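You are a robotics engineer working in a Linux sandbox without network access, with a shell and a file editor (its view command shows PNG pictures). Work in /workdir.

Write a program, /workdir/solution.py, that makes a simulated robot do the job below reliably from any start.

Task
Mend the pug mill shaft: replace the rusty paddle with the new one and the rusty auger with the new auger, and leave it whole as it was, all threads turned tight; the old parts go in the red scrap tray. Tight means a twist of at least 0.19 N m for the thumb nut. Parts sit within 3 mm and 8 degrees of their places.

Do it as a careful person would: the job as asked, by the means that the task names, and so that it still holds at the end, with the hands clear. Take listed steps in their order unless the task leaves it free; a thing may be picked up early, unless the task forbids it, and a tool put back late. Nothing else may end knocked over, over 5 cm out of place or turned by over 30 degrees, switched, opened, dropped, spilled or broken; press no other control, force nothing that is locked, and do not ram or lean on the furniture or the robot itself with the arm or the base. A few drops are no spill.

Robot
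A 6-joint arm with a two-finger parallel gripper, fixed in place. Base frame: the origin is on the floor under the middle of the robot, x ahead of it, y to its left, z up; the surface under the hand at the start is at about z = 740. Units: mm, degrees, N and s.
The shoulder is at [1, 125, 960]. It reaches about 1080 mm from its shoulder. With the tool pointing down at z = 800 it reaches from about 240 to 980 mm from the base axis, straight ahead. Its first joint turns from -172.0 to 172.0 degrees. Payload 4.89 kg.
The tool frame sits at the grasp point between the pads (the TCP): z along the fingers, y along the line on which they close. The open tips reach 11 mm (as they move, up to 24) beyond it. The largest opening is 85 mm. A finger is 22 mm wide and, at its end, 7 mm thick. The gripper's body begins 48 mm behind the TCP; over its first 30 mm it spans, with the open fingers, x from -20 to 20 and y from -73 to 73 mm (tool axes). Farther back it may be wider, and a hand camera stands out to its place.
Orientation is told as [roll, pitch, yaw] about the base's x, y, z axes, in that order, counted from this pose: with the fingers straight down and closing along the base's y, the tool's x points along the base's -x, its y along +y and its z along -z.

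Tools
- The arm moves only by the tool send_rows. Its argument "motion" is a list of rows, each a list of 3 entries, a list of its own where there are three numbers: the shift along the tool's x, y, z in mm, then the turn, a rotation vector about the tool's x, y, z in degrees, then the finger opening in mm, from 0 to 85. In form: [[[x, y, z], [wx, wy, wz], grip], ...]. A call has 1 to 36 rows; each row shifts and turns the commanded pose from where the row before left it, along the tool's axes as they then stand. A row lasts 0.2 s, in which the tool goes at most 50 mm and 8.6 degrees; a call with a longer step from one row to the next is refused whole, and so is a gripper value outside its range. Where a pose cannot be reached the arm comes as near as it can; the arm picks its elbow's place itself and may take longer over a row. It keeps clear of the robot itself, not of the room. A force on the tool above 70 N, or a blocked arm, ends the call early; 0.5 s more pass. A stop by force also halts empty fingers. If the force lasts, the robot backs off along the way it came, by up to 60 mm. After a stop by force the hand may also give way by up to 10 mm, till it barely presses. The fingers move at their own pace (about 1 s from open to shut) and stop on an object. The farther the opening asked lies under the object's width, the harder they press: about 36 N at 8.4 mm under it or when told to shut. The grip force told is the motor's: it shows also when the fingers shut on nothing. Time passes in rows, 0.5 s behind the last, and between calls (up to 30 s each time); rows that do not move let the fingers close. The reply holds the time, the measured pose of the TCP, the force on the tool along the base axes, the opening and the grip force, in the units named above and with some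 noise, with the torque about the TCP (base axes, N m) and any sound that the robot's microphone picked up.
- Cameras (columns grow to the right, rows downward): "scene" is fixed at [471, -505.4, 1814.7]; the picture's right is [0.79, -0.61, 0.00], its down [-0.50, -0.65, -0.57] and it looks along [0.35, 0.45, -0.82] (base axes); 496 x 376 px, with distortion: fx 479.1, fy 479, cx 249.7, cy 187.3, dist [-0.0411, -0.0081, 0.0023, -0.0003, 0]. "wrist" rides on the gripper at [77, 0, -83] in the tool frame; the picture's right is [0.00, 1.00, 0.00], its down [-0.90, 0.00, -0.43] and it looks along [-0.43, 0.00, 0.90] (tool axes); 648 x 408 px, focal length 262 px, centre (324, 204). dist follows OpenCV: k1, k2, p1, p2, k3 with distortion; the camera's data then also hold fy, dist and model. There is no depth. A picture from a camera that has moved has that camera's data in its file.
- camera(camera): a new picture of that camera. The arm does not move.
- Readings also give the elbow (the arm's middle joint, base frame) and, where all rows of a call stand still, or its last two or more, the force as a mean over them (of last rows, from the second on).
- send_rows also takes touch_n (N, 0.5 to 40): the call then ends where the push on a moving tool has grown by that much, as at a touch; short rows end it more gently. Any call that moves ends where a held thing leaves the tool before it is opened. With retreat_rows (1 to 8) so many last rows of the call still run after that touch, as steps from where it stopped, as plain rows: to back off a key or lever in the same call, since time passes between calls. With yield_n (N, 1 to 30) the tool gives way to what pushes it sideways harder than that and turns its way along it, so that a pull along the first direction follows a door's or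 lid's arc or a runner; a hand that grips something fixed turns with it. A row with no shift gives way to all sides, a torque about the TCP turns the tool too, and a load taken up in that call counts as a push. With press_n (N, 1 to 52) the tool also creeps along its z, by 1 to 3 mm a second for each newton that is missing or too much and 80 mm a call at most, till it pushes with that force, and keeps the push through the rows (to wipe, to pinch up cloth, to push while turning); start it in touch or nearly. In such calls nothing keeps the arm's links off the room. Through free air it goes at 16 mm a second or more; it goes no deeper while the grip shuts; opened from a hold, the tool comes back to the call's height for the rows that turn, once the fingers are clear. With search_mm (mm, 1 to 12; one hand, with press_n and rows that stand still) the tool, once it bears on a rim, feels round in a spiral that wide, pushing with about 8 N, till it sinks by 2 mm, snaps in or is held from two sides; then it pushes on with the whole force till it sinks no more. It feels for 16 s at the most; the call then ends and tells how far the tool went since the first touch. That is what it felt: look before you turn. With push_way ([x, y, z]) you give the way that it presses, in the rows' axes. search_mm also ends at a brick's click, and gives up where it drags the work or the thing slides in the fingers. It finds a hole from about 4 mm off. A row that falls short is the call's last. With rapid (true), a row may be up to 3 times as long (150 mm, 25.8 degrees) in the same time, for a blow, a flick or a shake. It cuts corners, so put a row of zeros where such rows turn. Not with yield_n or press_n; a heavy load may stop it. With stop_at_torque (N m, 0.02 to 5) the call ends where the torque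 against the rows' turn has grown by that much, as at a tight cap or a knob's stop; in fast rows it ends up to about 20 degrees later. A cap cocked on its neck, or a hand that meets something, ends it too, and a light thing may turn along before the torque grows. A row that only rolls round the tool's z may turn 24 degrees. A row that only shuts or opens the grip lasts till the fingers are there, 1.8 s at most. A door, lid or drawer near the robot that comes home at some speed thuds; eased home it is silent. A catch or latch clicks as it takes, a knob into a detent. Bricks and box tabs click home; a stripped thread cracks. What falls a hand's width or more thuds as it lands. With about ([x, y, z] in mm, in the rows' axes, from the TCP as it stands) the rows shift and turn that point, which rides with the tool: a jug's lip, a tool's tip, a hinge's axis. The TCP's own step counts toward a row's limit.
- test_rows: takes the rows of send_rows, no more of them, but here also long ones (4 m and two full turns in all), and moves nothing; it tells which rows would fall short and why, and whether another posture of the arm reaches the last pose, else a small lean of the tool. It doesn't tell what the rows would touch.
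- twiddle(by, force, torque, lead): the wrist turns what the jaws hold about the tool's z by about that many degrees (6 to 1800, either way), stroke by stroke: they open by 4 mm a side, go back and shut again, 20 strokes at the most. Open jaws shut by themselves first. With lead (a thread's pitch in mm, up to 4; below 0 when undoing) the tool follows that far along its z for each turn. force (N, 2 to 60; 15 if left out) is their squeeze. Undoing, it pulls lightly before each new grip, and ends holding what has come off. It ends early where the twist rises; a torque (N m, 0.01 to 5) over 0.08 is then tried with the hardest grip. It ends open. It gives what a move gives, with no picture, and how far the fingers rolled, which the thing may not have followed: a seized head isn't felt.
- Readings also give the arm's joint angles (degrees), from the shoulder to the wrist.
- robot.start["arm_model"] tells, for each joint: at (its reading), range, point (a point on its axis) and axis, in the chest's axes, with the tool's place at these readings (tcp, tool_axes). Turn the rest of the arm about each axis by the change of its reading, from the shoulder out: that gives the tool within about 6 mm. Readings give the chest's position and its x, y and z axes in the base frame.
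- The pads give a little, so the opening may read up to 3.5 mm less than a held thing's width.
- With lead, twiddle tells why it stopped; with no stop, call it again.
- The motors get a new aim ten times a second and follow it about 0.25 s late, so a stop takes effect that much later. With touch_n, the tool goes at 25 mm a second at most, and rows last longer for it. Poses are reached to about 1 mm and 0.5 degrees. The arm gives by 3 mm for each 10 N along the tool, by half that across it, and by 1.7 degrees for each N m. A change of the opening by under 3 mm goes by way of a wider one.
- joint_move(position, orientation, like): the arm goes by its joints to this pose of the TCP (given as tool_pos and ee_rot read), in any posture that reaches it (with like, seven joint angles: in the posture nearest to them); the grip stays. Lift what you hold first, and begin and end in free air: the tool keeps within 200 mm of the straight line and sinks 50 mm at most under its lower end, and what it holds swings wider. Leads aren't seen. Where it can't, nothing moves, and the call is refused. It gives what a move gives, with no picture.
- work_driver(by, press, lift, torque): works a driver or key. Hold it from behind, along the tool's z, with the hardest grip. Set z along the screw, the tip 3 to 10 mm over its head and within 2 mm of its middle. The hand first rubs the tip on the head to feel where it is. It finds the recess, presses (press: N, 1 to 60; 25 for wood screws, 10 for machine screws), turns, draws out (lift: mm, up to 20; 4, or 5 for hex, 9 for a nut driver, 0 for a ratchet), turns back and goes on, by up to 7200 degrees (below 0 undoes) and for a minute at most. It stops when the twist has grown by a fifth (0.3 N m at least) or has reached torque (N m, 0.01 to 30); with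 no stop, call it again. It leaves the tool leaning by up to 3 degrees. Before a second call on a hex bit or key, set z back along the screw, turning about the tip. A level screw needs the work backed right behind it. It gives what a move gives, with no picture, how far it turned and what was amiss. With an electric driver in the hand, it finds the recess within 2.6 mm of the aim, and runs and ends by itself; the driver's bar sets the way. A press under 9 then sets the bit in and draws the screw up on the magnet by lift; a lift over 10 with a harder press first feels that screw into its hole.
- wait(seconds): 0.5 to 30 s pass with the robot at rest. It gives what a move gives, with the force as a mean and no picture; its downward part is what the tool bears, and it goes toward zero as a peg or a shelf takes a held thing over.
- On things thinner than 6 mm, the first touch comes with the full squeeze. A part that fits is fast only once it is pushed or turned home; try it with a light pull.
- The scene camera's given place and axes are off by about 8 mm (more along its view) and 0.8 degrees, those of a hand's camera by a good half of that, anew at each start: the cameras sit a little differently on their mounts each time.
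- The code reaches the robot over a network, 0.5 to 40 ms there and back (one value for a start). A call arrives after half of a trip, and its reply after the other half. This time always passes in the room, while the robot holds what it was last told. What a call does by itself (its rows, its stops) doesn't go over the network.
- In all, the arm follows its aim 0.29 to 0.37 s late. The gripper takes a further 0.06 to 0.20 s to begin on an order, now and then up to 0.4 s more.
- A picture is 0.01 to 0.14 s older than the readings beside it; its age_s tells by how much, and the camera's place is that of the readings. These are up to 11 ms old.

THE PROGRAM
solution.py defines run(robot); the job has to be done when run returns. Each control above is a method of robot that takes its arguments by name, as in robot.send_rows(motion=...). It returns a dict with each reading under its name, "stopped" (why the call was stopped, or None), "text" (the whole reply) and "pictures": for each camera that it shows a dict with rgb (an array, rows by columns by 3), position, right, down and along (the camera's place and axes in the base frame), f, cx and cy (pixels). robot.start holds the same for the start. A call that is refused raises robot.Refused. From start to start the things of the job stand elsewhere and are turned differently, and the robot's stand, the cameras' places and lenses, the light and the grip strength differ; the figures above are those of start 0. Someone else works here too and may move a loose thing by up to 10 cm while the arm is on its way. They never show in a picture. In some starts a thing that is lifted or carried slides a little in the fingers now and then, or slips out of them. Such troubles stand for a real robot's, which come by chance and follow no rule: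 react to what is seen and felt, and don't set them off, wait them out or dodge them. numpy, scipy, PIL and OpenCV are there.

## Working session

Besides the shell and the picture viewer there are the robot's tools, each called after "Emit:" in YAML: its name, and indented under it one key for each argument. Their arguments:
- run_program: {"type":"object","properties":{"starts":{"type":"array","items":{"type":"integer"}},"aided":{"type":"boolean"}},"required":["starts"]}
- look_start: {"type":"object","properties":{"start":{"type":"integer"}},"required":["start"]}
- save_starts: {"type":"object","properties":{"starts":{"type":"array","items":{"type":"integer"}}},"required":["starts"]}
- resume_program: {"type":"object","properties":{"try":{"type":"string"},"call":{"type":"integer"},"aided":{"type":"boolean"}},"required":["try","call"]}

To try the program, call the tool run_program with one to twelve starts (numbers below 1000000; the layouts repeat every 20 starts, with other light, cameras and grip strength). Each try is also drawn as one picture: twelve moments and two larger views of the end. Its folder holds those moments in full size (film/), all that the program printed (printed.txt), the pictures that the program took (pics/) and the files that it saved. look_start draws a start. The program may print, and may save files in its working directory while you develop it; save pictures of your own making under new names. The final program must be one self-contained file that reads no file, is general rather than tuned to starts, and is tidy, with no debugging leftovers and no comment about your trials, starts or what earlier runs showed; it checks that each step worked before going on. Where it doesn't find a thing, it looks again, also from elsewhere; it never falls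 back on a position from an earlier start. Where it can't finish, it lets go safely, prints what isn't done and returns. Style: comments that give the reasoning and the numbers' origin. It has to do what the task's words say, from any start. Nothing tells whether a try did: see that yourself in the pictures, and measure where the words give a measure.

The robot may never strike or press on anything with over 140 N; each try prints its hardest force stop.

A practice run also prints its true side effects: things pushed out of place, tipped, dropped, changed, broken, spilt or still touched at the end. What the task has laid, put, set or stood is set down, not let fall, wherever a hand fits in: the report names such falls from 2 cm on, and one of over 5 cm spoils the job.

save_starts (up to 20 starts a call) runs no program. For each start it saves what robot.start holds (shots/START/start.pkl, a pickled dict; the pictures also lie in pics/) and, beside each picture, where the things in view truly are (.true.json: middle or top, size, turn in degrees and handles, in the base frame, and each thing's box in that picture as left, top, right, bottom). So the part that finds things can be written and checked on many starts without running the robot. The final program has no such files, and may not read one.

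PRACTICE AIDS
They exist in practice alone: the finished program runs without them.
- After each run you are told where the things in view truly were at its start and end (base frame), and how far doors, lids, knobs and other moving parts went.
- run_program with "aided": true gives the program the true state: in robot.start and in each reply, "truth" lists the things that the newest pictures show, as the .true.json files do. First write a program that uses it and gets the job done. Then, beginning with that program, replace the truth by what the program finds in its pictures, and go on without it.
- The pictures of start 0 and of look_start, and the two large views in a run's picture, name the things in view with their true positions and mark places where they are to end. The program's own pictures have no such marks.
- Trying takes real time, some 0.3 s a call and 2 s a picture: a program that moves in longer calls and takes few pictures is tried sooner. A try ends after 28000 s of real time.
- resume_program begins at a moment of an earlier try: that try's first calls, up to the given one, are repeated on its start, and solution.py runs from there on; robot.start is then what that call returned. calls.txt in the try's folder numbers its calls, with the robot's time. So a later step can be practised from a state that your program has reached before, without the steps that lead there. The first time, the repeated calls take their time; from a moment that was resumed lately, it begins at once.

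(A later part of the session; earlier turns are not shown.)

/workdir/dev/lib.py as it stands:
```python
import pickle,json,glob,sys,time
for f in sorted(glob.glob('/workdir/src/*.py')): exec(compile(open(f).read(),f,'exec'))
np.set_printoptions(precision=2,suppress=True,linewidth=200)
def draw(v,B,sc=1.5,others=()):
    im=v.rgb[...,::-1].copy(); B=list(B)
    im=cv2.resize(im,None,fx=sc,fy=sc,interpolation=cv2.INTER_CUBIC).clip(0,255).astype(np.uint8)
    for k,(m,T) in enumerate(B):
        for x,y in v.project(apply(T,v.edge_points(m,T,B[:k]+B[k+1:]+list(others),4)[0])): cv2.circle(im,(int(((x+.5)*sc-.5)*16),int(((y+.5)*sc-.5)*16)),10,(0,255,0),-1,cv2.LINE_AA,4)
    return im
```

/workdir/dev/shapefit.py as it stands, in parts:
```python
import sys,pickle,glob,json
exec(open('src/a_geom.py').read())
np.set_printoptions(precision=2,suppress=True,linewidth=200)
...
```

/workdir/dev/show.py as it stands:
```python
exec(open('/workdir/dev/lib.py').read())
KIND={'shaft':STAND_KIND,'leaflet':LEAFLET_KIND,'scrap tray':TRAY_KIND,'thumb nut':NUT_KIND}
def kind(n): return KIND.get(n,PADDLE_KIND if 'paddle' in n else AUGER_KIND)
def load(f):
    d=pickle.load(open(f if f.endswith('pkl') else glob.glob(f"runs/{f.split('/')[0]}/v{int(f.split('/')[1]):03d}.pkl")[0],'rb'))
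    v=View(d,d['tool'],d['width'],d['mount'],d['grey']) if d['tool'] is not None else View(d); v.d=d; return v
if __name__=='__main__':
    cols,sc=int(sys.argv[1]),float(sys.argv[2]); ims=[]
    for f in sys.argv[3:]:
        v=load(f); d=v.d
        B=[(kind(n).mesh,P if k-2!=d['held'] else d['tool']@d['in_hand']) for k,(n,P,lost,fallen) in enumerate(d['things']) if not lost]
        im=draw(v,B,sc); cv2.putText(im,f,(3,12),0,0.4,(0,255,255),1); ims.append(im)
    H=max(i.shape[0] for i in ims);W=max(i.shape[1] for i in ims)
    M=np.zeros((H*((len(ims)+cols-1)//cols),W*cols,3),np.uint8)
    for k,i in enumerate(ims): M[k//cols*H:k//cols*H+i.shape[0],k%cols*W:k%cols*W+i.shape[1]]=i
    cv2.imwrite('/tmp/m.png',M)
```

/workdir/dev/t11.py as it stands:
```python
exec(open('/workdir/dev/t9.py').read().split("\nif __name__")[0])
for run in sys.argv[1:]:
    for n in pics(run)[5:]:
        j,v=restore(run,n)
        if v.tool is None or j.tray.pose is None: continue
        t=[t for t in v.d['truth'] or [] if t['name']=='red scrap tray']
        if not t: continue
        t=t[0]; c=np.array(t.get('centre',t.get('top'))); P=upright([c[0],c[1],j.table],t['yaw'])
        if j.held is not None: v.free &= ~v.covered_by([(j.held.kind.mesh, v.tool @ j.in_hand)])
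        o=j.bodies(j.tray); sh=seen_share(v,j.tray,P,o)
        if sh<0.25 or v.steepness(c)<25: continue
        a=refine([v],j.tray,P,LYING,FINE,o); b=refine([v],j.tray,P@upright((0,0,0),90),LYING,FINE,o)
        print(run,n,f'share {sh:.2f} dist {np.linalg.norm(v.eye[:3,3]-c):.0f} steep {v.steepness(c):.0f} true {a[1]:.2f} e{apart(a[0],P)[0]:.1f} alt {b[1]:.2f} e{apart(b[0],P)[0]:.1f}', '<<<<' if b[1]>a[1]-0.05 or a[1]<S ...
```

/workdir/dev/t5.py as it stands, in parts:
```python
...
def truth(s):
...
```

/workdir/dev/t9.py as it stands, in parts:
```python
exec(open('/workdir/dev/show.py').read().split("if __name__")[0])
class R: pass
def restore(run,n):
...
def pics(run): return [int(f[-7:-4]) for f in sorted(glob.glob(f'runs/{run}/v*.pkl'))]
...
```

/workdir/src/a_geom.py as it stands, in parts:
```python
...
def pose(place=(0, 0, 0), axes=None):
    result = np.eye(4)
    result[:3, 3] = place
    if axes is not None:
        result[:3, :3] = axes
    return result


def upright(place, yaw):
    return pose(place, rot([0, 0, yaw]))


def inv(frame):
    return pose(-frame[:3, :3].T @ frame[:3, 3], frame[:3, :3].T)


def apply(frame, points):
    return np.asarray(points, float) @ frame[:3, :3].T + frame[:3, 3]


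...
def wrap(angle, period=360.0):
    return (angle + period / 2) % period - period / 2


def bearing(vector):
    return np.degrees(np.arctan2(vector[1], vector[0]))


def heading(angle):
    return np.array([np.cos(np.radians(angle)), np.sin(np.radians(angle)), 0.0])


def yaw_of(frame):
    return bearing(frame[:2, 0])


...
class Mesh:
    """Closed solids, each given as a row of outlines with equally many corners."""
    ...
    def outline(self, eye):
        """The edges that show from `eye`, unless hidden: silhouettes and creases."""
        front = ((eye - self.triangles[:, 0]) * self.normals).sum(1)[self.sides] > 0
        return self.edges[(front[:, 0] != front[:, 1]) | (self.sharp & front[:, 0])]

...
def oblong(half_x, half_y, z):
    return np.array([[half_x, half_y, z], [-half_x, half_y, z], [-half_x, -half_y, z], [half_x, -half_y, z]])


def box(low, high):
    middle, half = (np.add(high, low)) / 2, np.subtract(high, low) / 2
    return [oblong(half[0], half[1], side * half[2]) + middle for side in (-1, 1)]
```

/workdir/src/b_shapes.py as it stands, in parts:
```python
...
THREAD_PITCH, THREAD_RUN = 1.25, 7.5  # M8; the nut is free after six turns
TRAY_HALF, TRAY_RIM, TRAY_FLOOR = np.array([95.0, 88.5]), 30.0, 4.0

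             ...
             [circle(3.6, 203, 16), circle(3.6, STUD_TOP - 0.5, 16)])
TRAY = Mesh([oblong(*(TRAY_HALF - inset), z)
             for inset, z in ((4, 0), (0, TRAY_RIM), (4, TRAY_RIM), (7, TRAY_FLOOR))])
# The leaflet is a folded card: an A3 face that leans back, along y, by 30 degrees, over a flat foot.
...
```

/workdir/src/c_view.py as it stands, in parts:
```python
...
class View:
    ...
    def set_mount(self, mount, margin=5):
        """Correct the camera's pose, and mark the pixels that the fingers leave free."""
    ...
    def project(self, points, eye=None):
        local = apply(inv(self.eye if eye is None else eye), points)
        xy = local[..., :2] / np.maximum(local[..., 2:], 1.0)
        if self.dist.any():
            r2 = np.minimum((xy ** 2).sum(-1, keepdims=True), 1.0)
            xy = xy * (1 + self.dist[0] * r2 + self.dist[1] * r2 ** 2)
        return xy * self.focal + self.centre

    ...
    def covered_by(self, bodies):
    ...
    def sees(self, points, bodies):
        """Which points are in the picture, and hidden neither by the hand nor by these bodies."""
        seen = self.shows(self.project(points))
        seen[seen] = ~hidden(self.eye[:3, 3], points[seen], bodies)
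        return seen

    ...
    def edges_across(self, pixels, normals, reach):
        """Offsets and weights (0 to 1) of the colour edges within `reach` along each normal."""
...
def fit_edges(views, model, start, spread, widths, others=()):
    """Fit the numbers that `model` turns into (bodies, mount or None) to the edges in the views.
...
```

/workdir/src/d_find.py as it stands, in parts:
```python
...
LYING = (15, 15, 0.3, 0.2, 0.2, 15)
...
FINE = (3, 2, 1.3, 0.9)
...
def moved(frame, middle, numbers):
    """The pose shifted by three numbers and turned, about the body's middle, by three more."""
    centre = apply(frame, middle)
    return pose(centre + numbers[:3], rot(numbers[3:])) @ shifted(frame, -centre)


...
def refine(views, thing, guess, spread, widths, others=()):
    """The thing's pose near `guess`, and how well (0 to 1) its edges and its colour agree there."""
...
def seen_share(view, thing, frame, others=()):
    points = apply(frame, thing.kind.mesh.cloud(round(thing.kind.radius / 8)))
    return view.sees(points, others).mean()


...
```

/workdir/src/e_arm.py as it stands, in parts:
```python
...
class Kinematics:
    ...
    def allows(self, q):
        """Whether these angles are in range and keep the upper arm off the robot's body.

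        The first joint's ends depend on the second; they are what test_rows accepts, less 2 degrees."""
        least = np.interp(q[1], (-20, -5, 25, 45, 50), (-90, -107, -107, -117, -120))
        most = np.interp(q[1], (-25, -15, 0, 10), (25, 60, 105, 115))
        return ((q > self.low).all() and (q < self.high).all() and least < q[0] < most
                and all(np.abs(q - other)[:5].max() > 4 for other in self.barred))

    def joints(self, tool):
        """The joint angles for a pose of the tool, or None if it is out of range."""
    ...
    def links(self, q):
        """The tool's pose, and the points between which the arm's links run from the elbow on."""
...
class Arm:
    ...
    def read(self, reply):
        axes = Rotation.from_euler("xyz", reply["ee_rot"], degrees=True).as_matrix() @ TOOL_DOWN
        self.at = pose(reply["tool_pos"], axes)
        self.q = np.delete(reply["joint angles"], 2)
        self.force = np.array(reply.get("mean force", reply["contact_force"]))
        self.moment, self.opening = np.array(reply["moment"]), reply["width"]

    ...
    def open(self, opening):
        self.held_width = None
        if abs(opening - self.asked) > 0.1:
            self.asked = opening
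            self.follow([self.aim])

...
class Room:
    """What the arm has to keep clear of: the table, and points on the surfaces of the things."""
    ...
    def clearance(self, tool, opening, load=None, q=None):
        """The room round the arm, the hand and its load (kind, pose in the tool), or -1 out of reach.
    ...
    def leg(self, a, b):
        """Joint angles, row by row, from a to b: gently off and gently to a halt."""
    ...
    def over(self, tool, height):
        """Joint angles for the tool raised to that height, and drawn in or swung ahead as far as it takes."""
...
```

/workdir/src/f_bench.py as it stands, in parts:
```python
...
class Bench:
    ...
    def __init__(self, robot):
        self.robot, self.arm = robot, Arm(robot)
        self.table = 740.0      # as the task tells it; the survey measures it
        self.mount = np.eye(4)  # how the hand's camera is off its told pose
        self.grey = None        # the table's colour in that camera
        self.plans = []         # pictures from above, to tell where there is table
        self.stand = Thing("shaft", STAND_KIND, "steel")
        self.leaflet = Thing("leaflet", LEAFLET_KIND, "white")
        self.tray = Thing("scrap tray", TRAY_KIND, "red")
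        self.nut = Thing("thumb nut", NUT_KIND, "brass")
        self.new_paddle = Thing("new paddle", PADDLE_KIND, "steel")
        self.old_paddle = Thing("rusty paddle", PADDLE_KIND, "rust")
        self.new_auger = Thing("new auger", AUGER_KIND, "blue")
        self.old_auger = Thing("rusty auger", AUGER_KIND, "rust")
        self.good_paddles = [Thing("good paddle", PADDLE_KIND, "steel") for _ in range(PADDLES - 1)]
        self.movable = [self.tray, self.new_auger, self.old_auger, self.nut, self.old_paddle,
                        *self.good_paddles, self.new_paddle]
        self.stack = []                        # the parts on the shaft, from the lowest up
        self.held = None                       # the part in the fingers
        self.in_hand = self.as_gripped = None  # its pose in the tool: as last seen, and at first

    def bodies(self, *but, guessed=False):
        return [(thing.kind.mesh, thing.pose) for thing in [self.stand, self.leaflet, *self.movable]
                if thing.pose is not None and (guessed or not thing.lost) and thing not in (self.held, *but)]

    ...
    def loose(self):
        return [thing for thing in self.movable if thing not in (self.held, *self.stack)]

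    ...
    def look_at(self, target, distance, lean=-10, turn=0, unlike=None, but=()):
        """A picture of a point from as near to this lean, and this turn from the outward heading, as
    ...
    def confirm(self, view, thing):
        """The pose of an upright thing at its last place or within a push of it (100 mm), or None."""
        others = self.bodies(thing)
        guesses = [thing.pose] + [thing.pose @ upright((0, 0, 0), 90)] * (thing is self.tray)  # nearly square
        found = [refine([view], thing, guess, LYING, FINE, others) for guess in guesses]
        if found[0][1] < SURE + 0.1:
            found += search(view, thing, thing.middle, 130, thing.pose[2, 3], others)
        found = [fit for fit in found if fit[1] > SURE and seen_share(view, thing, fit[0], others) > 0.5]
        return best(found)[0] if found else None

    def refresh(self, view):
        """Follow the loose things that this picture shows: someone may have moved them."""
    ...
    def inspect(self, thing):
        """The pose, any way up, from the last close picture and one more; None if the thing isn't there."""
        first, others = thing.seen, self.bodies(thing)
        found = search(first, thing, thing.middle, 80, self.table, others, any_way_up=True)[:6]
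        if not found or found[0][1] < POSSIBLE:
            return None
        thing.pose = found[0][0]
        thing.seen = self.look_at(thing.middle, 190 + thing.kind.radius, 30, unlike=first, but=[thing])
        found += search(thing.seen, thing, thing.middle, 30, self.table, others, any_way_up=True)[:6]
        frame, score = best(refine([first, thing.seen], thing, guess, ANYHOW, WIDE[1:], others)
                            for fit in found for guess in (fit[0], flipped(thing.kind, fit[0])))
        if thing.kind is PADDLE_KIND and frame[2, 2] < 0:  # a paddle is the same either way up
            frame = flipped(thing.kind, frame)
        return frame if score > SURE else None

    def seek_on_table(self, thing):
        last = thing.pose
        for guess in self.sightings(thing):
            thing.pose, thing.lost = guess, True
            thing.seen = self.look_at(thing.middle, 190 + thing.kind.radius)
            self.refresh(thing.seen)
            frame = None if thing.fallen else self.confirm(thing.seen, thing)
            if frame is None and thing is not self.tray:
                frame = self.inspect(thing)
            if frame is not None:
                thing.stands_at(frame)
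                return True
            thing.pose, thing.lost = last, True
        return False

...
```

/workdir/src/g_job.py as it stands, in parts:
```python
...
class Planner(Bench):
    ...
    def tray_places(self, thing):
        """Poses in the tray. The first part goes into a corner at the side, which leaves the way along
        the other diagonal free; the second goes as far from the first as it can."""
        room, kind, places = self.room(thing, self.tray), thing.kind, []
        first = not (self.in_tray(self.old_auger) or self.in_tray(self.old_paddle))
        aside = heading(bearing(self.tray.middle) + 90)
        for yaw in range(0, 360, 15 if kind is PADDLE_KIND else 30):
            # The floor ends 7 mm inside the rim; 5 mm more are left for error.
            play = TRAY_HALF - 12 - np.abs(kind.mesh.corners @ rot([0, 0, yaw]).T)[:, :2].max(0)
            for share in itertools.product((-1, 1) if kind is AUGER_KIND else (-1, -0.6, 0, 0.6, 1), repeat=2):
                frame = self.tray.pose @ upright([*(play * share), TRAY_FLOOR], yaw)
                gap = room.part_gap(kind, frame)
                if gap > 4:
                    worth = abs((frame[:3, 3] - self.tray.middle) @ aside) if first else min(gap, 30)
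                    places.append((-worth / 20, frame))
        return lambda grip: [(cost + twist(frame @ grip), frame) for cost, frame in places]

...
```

View /tmp/m.png

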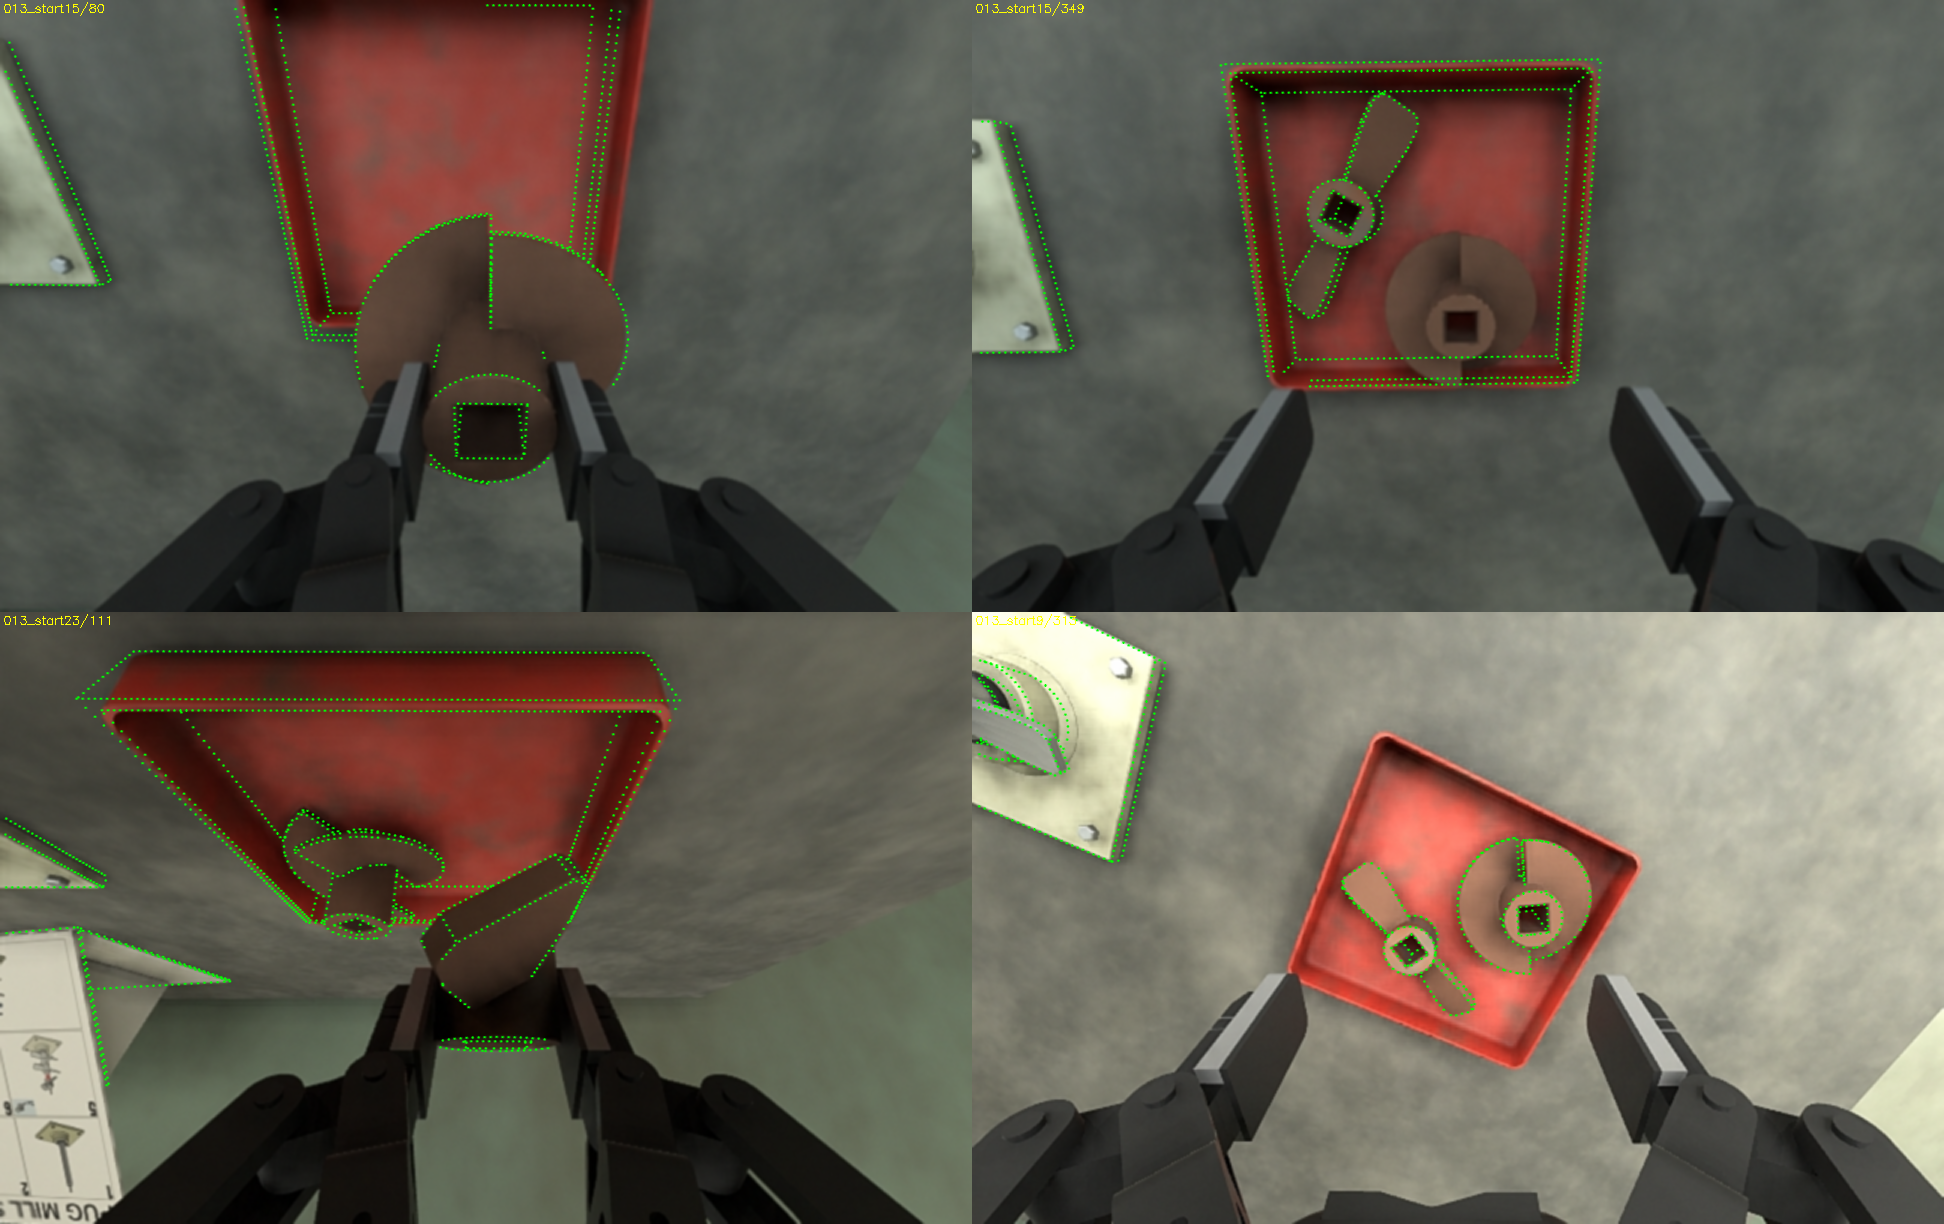

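```bash
cd /workdir; cat > dev/t12.py <<'E'
exec(open('/workdir/dev/t9.py').read().split("\nif __name__")[0])
from scipy.optimize import minimize
data=[]
for run in sorted(x[5:] for x in glob.glob('runs/013*')):
    for n in pics(run)[5:]:
        j,v=restore(run,n)
        if v.tool is None or j.tray.pose is None: continue
        t=[t for t in v.d['truth'] or [] if t['name']=='red scrap tray']
        if not t: continue
        t=t[0]; c=np.array(t.get('centre',t.get('top'))); P=upright([c[0],c[1],j.table],t['yaw'])
        if j.held is not None: v.free &= ~v.covered_by([(j.held.kind.mesh, v.tool @ j.in_hand)])
        o=j.bodies(j.tray,guessed=True); sh=seen_share(v,j.tray,P,o)
        if sh<0.4 or np.linalg.norm(v.eye[:3,3]-c)>420: continue
        data.append((v,P,o))
print(t,len(data))
def rounded(hx,hy,r,z,n=4):
    a=np.radians(np.concatenate([np.linspace(90*k,90*k+90,n) for k in range(4)]))
    s=np.repeat([[1,1],[-1,1],[-1,-1],[1,-1]],n,0)
    return np.c_[s*[hx-r,hy-r]+r*np.c_[np.cos(a),np.sin(a)],np.full(4*n,z)]
def mesh(p):
    hx,hy,r,h,taper,w=p
    return Mesh([rounded(hx-i,hy-i,max(r-i/2,1),z) for i,z in ((taper,0),(0,h),(w,h),(w+taper,9),(w+taper+1,6.5),(w+taper+3,4.6),(w+taper+6,4))])
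p=np.array([93,88,8,30,2,3.5]); data=data[::2]
for width in (3,2,1.5,1,1):
    m=mesh(p); A=[];b=[]; sc=[]
    ms=[mesh(p+0.05*u) for u in np.eye(len(p))]
    for k,(v,P,o) in enumerate(data):
        nums,s=fit_edges([v],lambda n:([(m,moved(P,np.zeros(3),n))],None),np.zeros(6),(.5,.5,.2,.1,.1,.3),(width,),o); Q=moved(P,np.zeros(3),nums); sc.append(s)
        E=m.outline(apply(inv(Q),v.eye[:3,3])); L=np.linalg.norm(np.diff(v.project(apply(Q,m.corners[E])),axis=1)[:,0],axis=1); cnt=np.clip(L/3,1,100).astype(int)
        e=np.repeat(np.arange(len(E)),cnt); tt=np.concatenate([(np.arange(q)+.5)/q for q in cnt])[:,None]
        X=lambda mm: apply(Q,mm.corners[E[e,0]]*(1-tt)+mm.corners[E[e,1]]*tt)
        ok=v.sees(X(m),[(m,Q),*o]); run=np.diff(v.project(apply(Q,m.corners[E])),axis=1)[:,0]; N=(run/L[:,None])[e]@[[0,1],[-1,0]]
        u=v.project(X(m)); off,w=v.edges_across(u[ok],N[ok],3*width+1)
        near=w*np.exp(-.5*(off/width)**2); tot=near.sum(1)+1e-9; aim=(near*off).sum(1)/tot; tr=np.sqrt(tot/(tot+.3))
        J=np.stack([((v.project(X(mm))-u)*N).sum(1)[ok]/0.05 for mm in ms],1)
        A.append(J*tr[:,None]); b.append(aim*tr)
    p=p+np.linalg.lstsq(np.vstack(A),np.concatenate(b),rcond=None)[0]; print(width,p,np.mean(sc),np.min(sc))
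E
python dev/t12.py
```

```text
{'name': 'red scrap tray', 'top': [820.0, -311.0, 744.0], 'size': [184.0, 174.0], 'yaw': -135.0} 50
3 [93.11 87.86  7.43 30.03  1.88  2.56] 0.4888962867775888 0.26300458455450254
2 [93.26 87.8   7.15 30.12  1.81  2.01] 0.5276543882620942 0.3350479767656456
1.5 [93.37 87.73  7.16 30.14  1.65  1.54] 0.5970816952778564 0.41740629998623563
1 [93.29 87.67  7.13 30.14  1.59  1.16] 0.6614591420345833 0.49940844992619554
1 [92.95 87.48  7.09 30.12  1.3   0.58] 0.6962410239494562 0.5361136843817806
```

```bash
cd /workdir; python - <<'E'
import re
s=open('dev/t12.py').read()
s=s.replace("hx,hy,r,h,taper,w=p","hx,hy,r,h,taper=p; w=3").replace("((taper,0),(0,h),(w,h),(w+taper,9)","((taper,0),(0,h),(w+taper,9)").replace("[93,88,8,30,2,3.5]","[93,88,7,30,2]").replace("(3,2,1.5,1,1)","(2,1.5,1,1,.8)")
open('dev/t12b.py','w').write(s)
E
python dev/t12b.py
```

```text
{'name': 'red scrap tray', 'top': [820.0, -311.0, 744.0], 'size': [184.0, 174.0], 'yaw': -135.0} 50
2 [93.11 88.02  7.12 29.97  1.88] 0.6580059077497821 0.512395364973674
1.5 [93.08 87.99  7.19 29.92  1.85] 0.6824256795258694 0.48801593801146786
1 [92.94 88.01  7.19 29.86  2.09] 0.762298380709365 0.5264703457833914
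1 [92.76 88.03  7.28 29.8   2.31] 0.779633439306374 0.5575229744654866
0.8 [92.53 88.07  7.44 29.8   2.44] 0.8220978200443401 0.597066194125213
```

```bash
cd /workdir; python - <<'E'
p='src/b_shapes.py'; s=open(p).read()
s=s.replace('''def box(low, high):''','''def rounded(half, radius, z):
    """An oblong with rounded corners."""
    arcs = [heading(corner + angle) for corner in range(0, 360, 90) for angle in (0, 30, 60, 90)]
    return np.repeat(oblong(*(half - radius), z), 4, axis=0) + radius * np.array(arcs)


def box(low, high):''')
s=s.replace('np.array([95.0, 88.5]), 30.0, 4.0','np.array([93.0, 88.0]), 30.0, 4.0')
s=s.replace('''TRAY = Mesh([oblong(*(TRAY_HALF - inset), z)
             for inset, z in ((4, 0), (0, TRAY_RIM), (4, TRAY_RIM), (7, TRAY_FLOOR))])''','''TRAY = Mesh([rounded(TRAY_HALF - inset, 7 - inset / 2, z)
             for inset, z in ((2, 0), (0, TRAY_RIM), (5, 9), (6, 6.5), (8, 4.6), (11, TRAY_FLOOR))])''')
open(p,'w').write(s)
E
python dev/t11.py 013_start15 013_start23 013_start9 | awk '{print $1,$2,$4,$6,$8,$10,$11,$13,$14,$15}' | column -c 200; python dev/t7.py 8
```

```text
bash: column: command not found
Traceback (most recent call last):
  File "/workdir/dev/t11.py", line 1, in <module>
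    exec(open('/workdir/dev/t9.py').read().split("\nif __name__")[0])
    ~~~~^^^^^^^^^^^^^^^^^^^^^^^^^^^^^^^^^^^^^^^^^^^^^^^^^^^^^^^^^^^^^
  File "<string>", line 1, in <module>
  File "<string>", line 1, in <module>
  File "<string>", line 2, in <module>
  File "/workdir/src/b_shapes.py", line 42, in <module>
    TRAY = Mesh([rounded(TRAY_HALF - inset, 7 - inset / 2, z)
                 ^^^^^^^
NameError: name 'rounded' is not defined. Did you mean: 'round'?
Traceback (most recent call last):
  File "/workdir/dev/t7.py", line 2, in <module>
    exec(open('/workdir/dev/t5.py').read().split("if __name__")[0])
    ~~~~^^^^^^^^^^^^^^^^^^^^^^^^^^^^^^^^^^^^^^^^^^^^^^^^^^^^^^^^^^^
  File "<string>", line 1, in <module>
  File "<string>", line 2, in <module>
  File "/workdir/src/b_shapes.py", line 42, in <module>
    TRAY = Mesh([rounded(TRAY_HALF - inset, 7 - inset / 2, z)
                 ^^^^^^^
NameError: name 'rounded' is not defined. Did you mean: 'round'?
```

```bash
cd /workdir; python - <<'E'
p='src/a_geom.py'; s=open(p).read()
s=s.replace('''def box(low, high):''','''def rounded(half, radius, z):
    """An oblong with rounded corners."""
    arcs = [heading(corner + angle) for corner in range(0, 360, 90) for angle in (0, 30, 60, 90)]
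    return np.repeat(oblong(*(half - radius), z), 4, axis=0) + radius * np.array(arcs)


def box(low, high):''')
open(p,'w').write(s)
E
python dev/t11.py 013_start15 013_start23 013_start9 | awk '{print $2,$4,$6,$8,$10,$11,$13,$14,$15}' | paste - - -; python dev/t7.py 8
```

```text
58 0.61 505 43 0.88 e2.0 0.83 e7.2 <<<<	61 0.56 396 34 0.81 e2.9 0.80 e8.5 <<<<	64 0.57 397 34 0.81 e2.7 0.79 e8.7 <<<<
80 0.64 251 82 0.72 e1.9 0.91 e5.2 <<<<	86 0.64 250 82 0.69 e1.2 0.91 e5.6 <<<<	124 0.68 208 39 0.83 e2.9 0.59 e4.4 
148 0.25 413 26 0.77 e2.4 0.71 e2.8 	158 0.33 402 39 0.82 e3.0 0.82 e8.7 <<<<	229 0.28 406 30 0.76 e0.6 0.77 e6.7 <<<<
270 0.26 361 28 0.81 e2.3 0.57 e6.1 	278 0.57 458 48 0.86 e2.4 0.64 e7.2 	281 0.58 458 48 0.86 e2.5 0.65 e7.5 
291 0.76 492 51 0.85 e1.9 0.43 e3.8 	342 0.74 510 29 0.84 e2.5 0.59 e5.4 	346 0.81 290 75 0.91 e1.8 0.60 e5.7 
349 0.93 251 83 0.69 e0.6 0.72 e5.0 <<<<	352 0.80 272 70 0.93 e1.6 0.61 e4.4 	355 0.80 549 58 0.80 e1.6 0.63 e5.0 
358 0.93 251 82 0.75 e0.9 0.71 e5.0 <<<<	361 0.67 209 78 0.82 e1.9 0.77 e6.1 <<<<	369 0.65 255 77 0.77 e0.5 0.61 e5.6 
381 0.74 506 30 0.83 e2.8 0.60 e7.0 	385 0.81 291 75 0.78 e0.9 0.59 e5.3 	388 0.92 253 79 0.91 e1.7 0.69 e4.8 
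391 0.81 268 71 0.93 e1.6 0.63 e4.6 	394 0.81 548 58 0.83 e1.5 0.55 e4.5 	55 0.96 473 47 0.85 e0.8 0.40 e4.0 
75 0.60 257 62 0.93 e0.8 0.71 e5.1 	108 0.40 509 33 0.81 e3.0 0.77 e8.6 <<<<	111 0.71 228 38 0.75 e2.0 0.72 e7.6 <<<<
135 0.46 508 33 0.83 e2.6 0.73 e7.8 	138 0.46 508 33 0.79 e2.7 0.70 e7.6 	140 0.48 508 33 0.80 e2.6 0.66 e6.6 
184 0.73 672 44 0.89 e3.2 0.61 e6.7 	247 0.60 522 43 0.92 e2.8 0.74 e9.5 	263 0.79 485 45 0.92 e1.7 0.63 e8.7 
271 0.81 517 48 0.93 e1.9 0.63 e8.7 	316 0.48 574 26 0.87 e4.8 0.81 e5.9 	320 0.79 293 56 0.81 e1.3 0.59 e4.7 
323 0.91 261 57 0.91 e1.3 0.58 e4.7 	326 0.85 262 57 0.72 e1.4 0.56 e4.6 	329 0.68 620 49 0.92 e2.0 0.69 e8.0 
58 0.99 498 45 0.88 e0.7 0.65 e6.9 	61 0.28 454 30 0.82 e1.7 0.78 e6.9 <<<<	74 0.33 535 45 0.99 e1.0 0.98 e4.2 <<<<
77 0.59 268 71 0.91 e0.6 0.78 e7.3 	115 0.61 219 39 0.87 e2.3 0.50 e5.8 	138 0.47 510 33 0.87 e1.8 0.78 e8.4 
141 0.42 511 33 0.86 e1.8 0.79 e8.5 	161 0.90 265 73 0.85 e0.6 0.77 e7.4 	164 0.81 502 69 0.89 e0.6 0.74 e6.7 
167 0.82 295 77 0.86 e0.1 0.64 e4.1 	170 0.38 407 39 0.80 e2.7 0.75 e4.7 	176 0.39 407 39 0.78 e3.0 0.75 e4.4 <<<<
204 0.33 408 31 0.85 e2.0 0.85 e8.9 <<<<	237 0.61 522 43 0.90 e2.1 0.76 e8.5 	254 0.64 460 49 0.91 e1.9 0.73 e7.5 
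265 0.79 494 52 0.87 e1.2 0.46 e2.2 	309 0.76 561 27 0.85 e2.3 0.71 e5.2 	313 0.80 294 75 0.85 e0.1 0.61 e4.0 
316 0.89 267 71 0.84 e0.9 0.76 e7.5 	319 0.85 264 79 0.81 e0.2 0.60 e3.1 	322 0.79 597 52 0.90 e1.5 0.73 e7.3 
8 247 -105/10 | -45/40 | 45/40 | 90/10 | thumb nut>tab l0 c1.1/0.0 | rusty aug>tra l0 c0.3/0.0 | good padd>tab l42 c1.1/0.0 | rusty pad>tra l42 c1.1/3.3 NOWAY
```

```bash
cd /workdir; grep -h "^     scrap tray" runs/01[23]*/log.txt | sed 's/.*ERR//' | tr '\n' ';' | sed 's/truetilt None//g'; echo; python - <<'E'
p='src/f_bench.py'; s=open(p).read()
s=s.replace('''        guesses = [thing.pose] + [thing.pose @ upright((0, 0, 0), 90)] * (thing is self.tray)  # nearly square
        found = [refine([view], thing, guess, LYING, FINE, others) for guess in guesses]
''','''        found = [refine([view], thing, thing.pose, LYING, FINE, others)]
''')
open(p,'w').write(s)
E
cat > /tmp/d.py <<'E'
exec(open('/workdir/dev/t7.py').read().split("\nif __name__")[0])
_r=Room.route
def r(self,start,goal,opening,load=None):
    o=_r(self,start,goal,opening,load)
    if o is None:
        K=self.kinematics; here=K.links(start)[0]; end=K.joints(goal)
        print('NOWAY',start,end,here[:3,3],goal[:3,3],self.clearance(here,opening,load),self.clearance(goal,opening,load))
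        for h in (130,220,310,400): print(h,self.over(here,740+h),self.over(goal,740+h))
        st=[start,self.over(here,740+310),self.over(goal,740+310),end]
        for a,b in zip(st,st[1:]): print([(int(K.allows(q)),round(self.clearance(K.links(q)[0],opening,load,q))) for q in self.leg(a,b)])
    return o
Room.route=r
exec("if 1:"+open('/workdir/dev/t7.py').read().split("\nif __name__=='__main__':")[1])
E
python /tmp/d.py 8
```

```text
 [-3.6 -6.8 -0.2] yaw 89.9 ; [-0.9 -0.7 -0.2] yaw 0.2 ; [ 8.4 -3.3  0.3] yaw -90.0 ; [ 1.4 -2.   1. ] yaw 0.6 ; [ 1.1  0.8 -0. ] yaw -0.5 ; [ 7.7 -2.7  0.1] yaw -89.8 ; [ 1.  -0.2  0.6] yaw -0.1 ;     scrap tray: [242.4 892.4 744.1] yaw 134.8 tilt 0.2; [ 0.2 -1.6  0.2] yaw 0.2 ; [ 1.5 -1.2  0.7] yaw -0.0 ; [-2.3  1.9  0.3] yaw 0.0 ; [-0.3 -1.7  0.7] yaw -0.2 ; [ 1.7 -1.6  0.2] yaw -0.1 ; [-0.2 -2.8  1. ] yaw 0.2 ; [-1.7 -1.9  1. ] yaw 0.0 ; [ 0.7 -0.8  0.6] yaw 0.0 ; [-1.5 -1.5  0.7] yaw 0.5 ; [-1.3 -3.2  0.6] yaw -0.2 ; [-2.7 -1.1  1. ] yaw -0.2 ; [ 0.3 -1.1 -0.2] yaw -0.1 ;
NOWAY [-111.72   37.66  129.64  206.44   73.38  -19.36] [-73.11  45.32  75.76 144.07 126.17  54.3 ] [  37.98 -604.64  797.36] [ 285.85 -774.15  915.65] 38.29685547571678 48.38179207027729
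130 [-105.99   25.05  130.98  195.12   73.2   -19.59] [-73.11  45.32  75.76 144.07 126.17  54.3 ]
220 [-105.99   11.69  128.1   178.87   73.2   -19.59] [-73.11  42.35  73.88 139.22 126.17  54.3 ]
310 [-105.99    1.8   121.98  162.87   73.2   -19.59] [-73.11  37.77  67.79 128.55 126.17  54.3 ]
400 [-105.99   -4.27  113.18  147.99   73.2   -19.59] [-73.11  35.49  58.2  116.68 126.17  54.3 ]
[(1, 41), (1, 49), (0, 60), (0, 60), (0, 60), (0, 60), (0, 60), (1, 60), (1, 60), (1, 60)]
[(1, 60), (1, 60), (1, 60), (1, 60), (1, 60), (1, 60), (1, 60), (1, 60), (1, 60), (1, 60), (1, 60), (1, 60)]
[(1, 60), (1, 60), (1, 50), (1, 46), (1, 48)]
8 247 -105/10 | -45/40 | 45/40 | 90/10 | thumb nut>tab l0 c1.1/0.0 | rusty aug>tra l0 c0.3/0.0 | good padd>tab l42 c1.1/0.0 | rusty pad>tra l42 c1.1/3.3 NOWAY
```

```bash
cd /workdir; python - <<'E'
p='src/e_arm.py'; s=open(p).read()
s=s.replace('''        The first joint's ends depend on the second; they are what test_rows accepts, less 2 degrees."""
        least = np.interp(q[1], (-20, -5, 25, 45, 50), (-90, -107, -107, -117, -120))
''','''        The first joint's ends depend on the second. They lie within what test_rows accepts, and
        bound a convex region, so a straight way between two allowed postures is allowed too."""
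        least = np.interp(q[1], (-20, 55), (-90, -118))
''')
open(p,'w').write(s)
p='src/f_bench.py'; s=open(p).read()
s=s.replace("thing.seen = self.look_at(thing.middle, 190 + thing.kind.radius)\n","thing.seen = self.look_at(thing.middle, 190 + thing.kind.radius, but=self.loose())\n")
s=s.replace("30, unlike=first, but=[thing])","30, unlike=first, but=self.loose())")
open(p,'w').write(s)
p='src/g_job.py'; s=open(p).read()
s=s.replace('''            # The floor ends 7 mm inside the rim; 5 mm more are left for error.
            play = TRAY_HALF - 12''','''            # The floor ends 7 mm inside the rim; 5 mm more are left for error. The tray's sides
            # differ by so little that a picture may mix them up, so the shorter one counts for both.
            play = TRAY_HALF.min() - 12''')
open(p,'w').write(s)
E
cat > dev/t13.py <<'E'
exec(open('/workdir/dev/t9.py').read().split("\nif __name__")[0])
for run in sorted(x[5:] for x in glob.glob('runs/013*')):
    P=pics(run); j,_=restore(run,P[7]); o=[]
    j.tray.pose=None; j.tray.lost=True
    T=[t for n in P[:12] for t in load(f'{run}/{n}').d['truth'] if t['name']=='red scrap tray'][0]
    for n in (P[0],P[5]):
        v=load(f'{run}/{n}'); v.set_mount(j.mount); j.refresh(v)
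        o.append(None if j.tray.pose is None else (j.tray.pose[:2,3]-T['top'][:2],round(wrap(yaw_of(j.tray.pose)-T['yaw'],180))))
    print(run,o)
E
python dev/t13.py; (python dev/t7.py 0 1 2 3 4 5 6 7 8 9 > /tmp/a.txt & python dev/t7.py 10 11 12 13 14 15 16 17 18 19 > /tmp/b.txt; wait; cat /tmp/a.txt /tmp/b.txt | sed 's/thumb nut/nut/g; s/rusty /r/g; s/good padd/gp/g; s/new paddl/np/g; s/new auger/na/g')
```

```text
013_start0 [(array([-0.62, -2.38]), 0), (array([-0.62, -2.38]), 0)]
013_start14 [(array([0.98, 0.53]), 0), (array([ 0.84, -1.77]), 0)]
013_start15 [(array([1.93, 0.04]), 0), (array([-0.05, -2.02]), 0)]
013_start21 [(array([ 0.62, -1.79]), 0), (array([ 0.62, -1.79]), 0)]
013_start22 [(array([-0.  , -0.13]), 0), (array([-1.46, -0.88]), 0)]
013_start23 [(array([ 0.86, -1.82]), 0), (array([ 0.86, -1.82]), 0)]
013_start24 [(array([-1.56, -1.85]), 0), (array([-1.91, -1.93]), 0)]
013_start9 [(array([-0.89, -1.14]), 0), (array([-0.89, -1.14]), 0)]
Still running in the background as job /tmp/bash_jobs.1000/42de9a0498fc (pid 3752).
```

```bash
cat /tmp/a.txt /tmp/b.txt | sed 's/thumb nut/nut/g; s/rusty /r/g; s/good padd/gp/g; s/new paddl/np/g; s/new auger/na/g'; top -bn1 | head -12
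```

```text
0 502 -120/10 | -45/40 | 45/40 | 120/10 | nut>tab l0 c1.1/0.0 | raug>tra l0 c0.3/0.0 | gp>tab l42 c1.1/0.0 | rpad>tra l42 c1.4/3.9 | np>sha l42 c0.0/2.5 | gp>sha l42 c0.0/2.5 | na>sha l0 c0.0/0.4 | nut>sha l0 c0.0/2.4
1 507 -120/10 | -45/40 | 45/40 | 120/10 | nut>tab l0 c1.0/0.0 | raug>tra l0 c0.3/0.0 | gp>tab l42 c1.1/0.0 | rpad>tra l42 c1.1/4.2 | np>sha l42 c0.2/2.5 | gp>sha l42 c0.0/2.5 | na>sha l0 c0.0/0.4 | nut>sha l0 c0.0/2.4
2 503 -120/10 | -45/40 | 45/40 | 120/10 | nut>tab l0 c1.1/0.0 | raug>tra l0 c0.3/0.0 | gp>tab l42 c1.1/0.0 | rpad>tra l42 c1.1/3.8 | np>sha l42 c0.0/2.5 | gp>sha l42 c0.0/2.5 | na>sha l0 c0.0/0.4 | nut>sha l0 c0.0/2.4
3 494 -105/10 | -45/40 | 45/40 | 105/10 | nut>tab l0 c1.0/0.0 | raug>tra l15 c0.3/0.0 | gp>tab l42 c1.1/0.0 | rpad>tra l42 c1.1/4.2 | np>sha l42 c0.2/2.5 | gp>sha l42 c0.0/2.5 | na>sha l0 c0.0/0.4 | nut>sha l0 c0.0/2.4
4 516 -120/10 | -45/40 | 45/40 | 120/10 | nut>tab l0 c1.1/0.0 | raug>tra l0 c0.3/0.0 | gp>tab l42 c1.1/0.0 | rpad>tra l42 c1.4/3.9 | np>sha l42 c0.0/2.5 | gp>sha l42 c0.0/2.5 | na>sha l0 c0.0/0.4 | nut>sha l0 c0.0/2.4
5 508 -120/10 | -45/40 | 45/40 | 120/10 | nut>tab l0 c1.0/0.0 | raug>tra l0 c0.3/0.0 | gp>tab l42 c1.1/0.0 | rpad>tra l42 c1.4/3.9 | np>sha l42 c0.0/2.5 | gp>sha l42 c0.0/2.5 | na>sha l0 c0.0/0.4 | nut>sha l0 c0.0/2.4
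10 520 -120/10 | -45/40 | 45/40 | 120/10 | nut>tab l0 c1.1/0.0 | raug>tra l0 c0.3/0.0 | gp>tab l42 c1.1/0.0 | rpad>tra l42 c1.4/3.9 | np>sha l42 c0.0/2.5 | gp>sha l42 c0.0/2.5 | na>sha l0 c0.0/0.4 | nut>sha l0 c0.0/2.4
11 573 -120/10 | -45/40 | 45/40 | 120/10 | nut>tab l0 c1.0/0.0 | raug>tra l15 c0.3/0.0 | gp>tab l42 c1.1/0.0 | rpad>tra l42 c1.1/4.2 | np>sha l42 c0.0/2.5 | gp>sha l42 c0.0/2.5 | na>sha l0 c0.0/0.4 | nut>sha l0 c0.0/2.4
12 493 -120/10 | -45/40 | 45/40 | 120/10 | nut>tab l0 c1.1/0.0 | raug>tra l0 c0.3/0.0 | gp>tab l42 c1.1/0.0 | rpad>tra l42 c1.1/3.8 | np>sha l42 c0.0/2.5 | gp>sha l42 c0.0/2.5 | na>sha l0 c0.0/0.4 | nut>sha l0 c0.0/2.4
13 560 -120/10 | -45/40 | 45/40 | 120/10 | nut>tab l0 c1.0/0.0 | raug>tra l15 c0.3/0.0 | gp>tab l42 c1.1/0.0 | rpad>tab l42 c1.1/0.0 !! rpad>tra l20 c0.0/4.0 | np>sha l42 c0.0/2.5 | gp>sha l42 c0.0/2.5 | na>sha l0 c0.0/0.4 | nut>sha l0 c0.0/2.4
14 474 -90/10 | -45/40 | 45/40 | 90/10 | nut>tab l0 c1.0/0.0 | raug>tra l0 c0.3/0.0 | gp>tab l42 c1.1/0.0 | rpad>tra l42 c1.1/3.8 | np>sha l42 c0.0/2.5 | gp>sha l42 c0.0/2.5 | na>sha l0 c0.0/0.4 | nut>sha l0 c0.0/2.4
15 499 -105/10 | -45/40 | 45/40 | 105/10 | nut>tab l0 c1.0/0.0 | raug>tra l0 c0.3/0.0 | gp>tab l42 c1.1/0.0 | rpad>tra l42 c1.1/3.8 | np>tab l20 c0.0/0.0 !! np>sha l42 c0.0/2.5 | gp>sha l42 c0.0/2.5 | na>sha l0 c0.0/0.4 | nut>sha l0 c0.0/2.4
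16 516 -120/10 | -45/40 | 45/40 | 120/10 | nut>tab l0 c1.0/0.0 | raug>tra l0 c0.3/0.0 | gp>tab l42 c1.1/0.0 | rpad>tra l42 c1.4/3.9 | np>sha l42 c0.0/2.5 | gp>sha l42 c0.0/2.5 | na>sha l0 c0.0/0.4 | nut>sha l0 c0.0/2.4
17 548 -120/10 | -45/40 | 45/40 | 120/10 | nut>tab l0 c1.0/0.0 | raug>tra l0 c0.3/0.0 | gp>tab l42 c1.1/0.0 | rpad>tra l42 c1.4/3.9 | np>sha l42 c0.0/2.5 | gp>sha l42 c0.0/2.5 | na>sha l0 c0.0/0.4 | nut>sha l0 c0.0/2.4
18 527 -120/10 | -45/40 | 45/40 | 120/10 | nut>tab l0 c1.0/0.0 | raug>tra l0 c0.3/0.0 | gp>tab l42 c1.1/0.0 | rpad>tra l42 c1.1/4.2 | np>sha l42 c0.0/2.5 | gp>sha l42 c0.0/2.5 | na>sha l0 c0.0/0.4 | nut>sha l0 c0.0/2.4
19 518 -120/10 | -45/40 | 45/40 | 120/10 | nut>tab l0 c1.1/0.0 | raug>tra l0 c0.3/0.0 | gp>tab l42 c1.1/0.0 | rpad>tra l42 c1.1/4.2 | np>sha l47 c0.4/2.6 | gp>sha l42 c0.0/2.5 | na>sha l0 c0.0/0.4 | nut>sha l0 c0.0/2.4
top - 15:12:09 up  2:22,  0 users,  load average: 1.00, 0.97, 0.75
Tasks: 83 total, 2 running, 81 sleep, 0 d-sleep, 0 stopped, 0 zombie
%Cpu(s): 46.7 us,  2.2 sy,  0.0 ni, 42.2 id,  2.2 wa,  0.0 hi,  2.2 si,  4.4 st 
MiB Mem :   3984.8 total,   3277.7 free,    563.1 used,    370.5 buff/cache     
MiB Swap:      0.0 total,      0.0 free,      0.0 used.   3421.7 avail Mem 

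  PID USER      PR  NI    VIRT    RES    SHR S  %CPU  %MEM     TIME+ COMMAND
 3760 agent     20   0  645620 256552  43956 R 104.1   6.3   9:37.13 python3.13
    1 root      10 -10   66548  14004  10208 S   0.0   0.3   0:35.02 process_a+
    2 root      20   0       0      0      0 S   0.0   0.0   0:00.00 kthreadd
    3 root      20   0       0      0      0 S   0.0   0.0   0:00.00 pool_work+
    4 root       0 -20       0      0      0 I   0.0   0.0   0:00.00 kworker/R+
```

```bash
kill -- -$(cat /tmp/bash_jobs.1000/42de9a0498fc/pid); cd /workdir; cat > /tmp/d.py <<'E'
exec(open('/workdir/dev/t7.py').read().split("\nif __name")[0])
for s in range(20):
    T=truth(s); print(s,*[f"{k} r{np.hypot(*T[k][:2,3]):.0f} b{bearing(T[k][:3,3]):.0f} y{wrap(yaw_of(T[k])-bearing(T[k][:3,3]),180):.0f};" for k in ('stand','tray','auger','paddle') if k in T])
E
python /tmp/d.py; sed -n 1,25p dev/t5.py
```

```text
0 stand r806 b7 y83; tray r899 b27 y63; auger r916 b-3 y-70; paddle r690 b-8 y-20;
1 stand r776 b60 y75; tray r907 b79 y56; auger r780 b35 y85; paddle r637 b57 y78;
2 stand r763 b58 y-58; tray r656 b82 y-82; auger r942 b48 y-88; paddle r752 b37 y-49;
3 stand r838 b62 y73; tray r977 b80 y55; auger r809 b51 y81; paddle r912 b50 y-87;
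4 stand r802 b4 y86; tray r877 b24 y66; auger r901 b-8 y-26; paddle r785 b-15 y68;
5 stand r801 b-41 y86; tray r877 b-21 y66; auger r871 b-55 y3; paddle r583 b-48 y21;
6 stand r832 b33 y57; tray r1033 b47 y43; auger r1047 b27 y-23; paddle r819 b19 y31;
7 stand r702 b-4 y-86; tray r747 b20 y70; auger r865 b-23 y69; paddle r944 b1 y87;
8 stand r850 b-73 y-62; tray r756 b-52 y-83; auger r980 b-66 y-61; paddle r863 b-86 y-20;
9 stand r801 b-41 y86; tray r877 b-21 y66; auger r903 b-58 y-31; paddle r733 b-68 y-8;
10 stand r757 b-37 y82; tray r854 b-16 y61; auger r878 b-50 y-7; paddle r621 b-55 y-36;
11 stand r783 b-63 y63; tray r962 b-47 y47; auger r801 b-87 y-58; paddle r552 b-72 y-90;
12 stand r782 b18 y-63; tray r701 b42 y-87; auger r953 b13 y-48; paddle r704 b5 y-29;
13 stand r763 b32 y58; tray r963 b48 y42; auger r814 b17 y78; paddle r635 b17 y-39;
14 stand r873 b66 y-66; tray r801 b87 y-87; auger r728 b62 y11; paddle r1011 b52 y-12;
15 stand r873 b21 y-66; tray r801 b42 y-87; auger r769 b9 y-4; paddle r872 b1 y-43;
16 stand r806 b52 y83; tray r899 b72 y63; auger r650 b31 y-54; paddle r598 b54 y-76;
17 stand r814 b56 y79; auger r870 b41 y-58; paddle r632 b46 y-58;
18 stand r680 b17 y73; tray r826 b38 y52; auger r734 b2 y-64; paddle r750 b-9 y39;
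19 stand r658 b9 y81; tray r769 b32 y58; auger r662 b-10 y19; paddle r875 b7 y29;
exec(open('/workdir/dev/lib.py').read())
L=pickle.load(open('dev/leaflets.pkl','rb'))
def truth(s):
    th={}
    for c in ('scene','wrist'):
        for t in json.load(open(f'shots/{s}/pics/000_{c}.true.json'))['things']:
            th[(t['name'],tuple(t.get('centre',t.get('top'))))]=t
    out={}
    for (n,c),t in th.items():
        if n=='rusty paddle': out['stand']=upright([c[0],c[1],740],t['yaw'])
        if n=='paddle' and c[2]<760: out['paddle']=upright([c[0],c[1],740],t['yaw'])
        if n=='auger': out['auger']=upright([c[0],c[1],740],t['yaw'])
        if n=='red scrap tray': out['tray']=upright([c[0],c[1],740],t['yaw'])
    out['leaflet']=L[s]
    return out
if __name__=='__main__':
  ims=[]
  for s in range(20):
    d=pickle.load(open(f'shots/{s}/start.pkl','rb')); T=truth(s)
    tool=pose(d['tool_pos'],Rotation.from_euler('xyz',d['ee_rot'],degrees=True).as_matrix()@TOOL_DOWN)
    v=View(d['pictures']['wrist'],tool,85)
    others=whole_shaft(T['stand'])+[(LEAFLET,T['leaflet'])]
    line=f'{s} ';B=[]
    for n,k,c in (('tray',TRAY_KIND,'red'),('auger',AUGER_KIND,'blue'),('paddle',PADDLE_KIND,'steel')):
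        th=Thing(n,k,c); t0=time.time()
```

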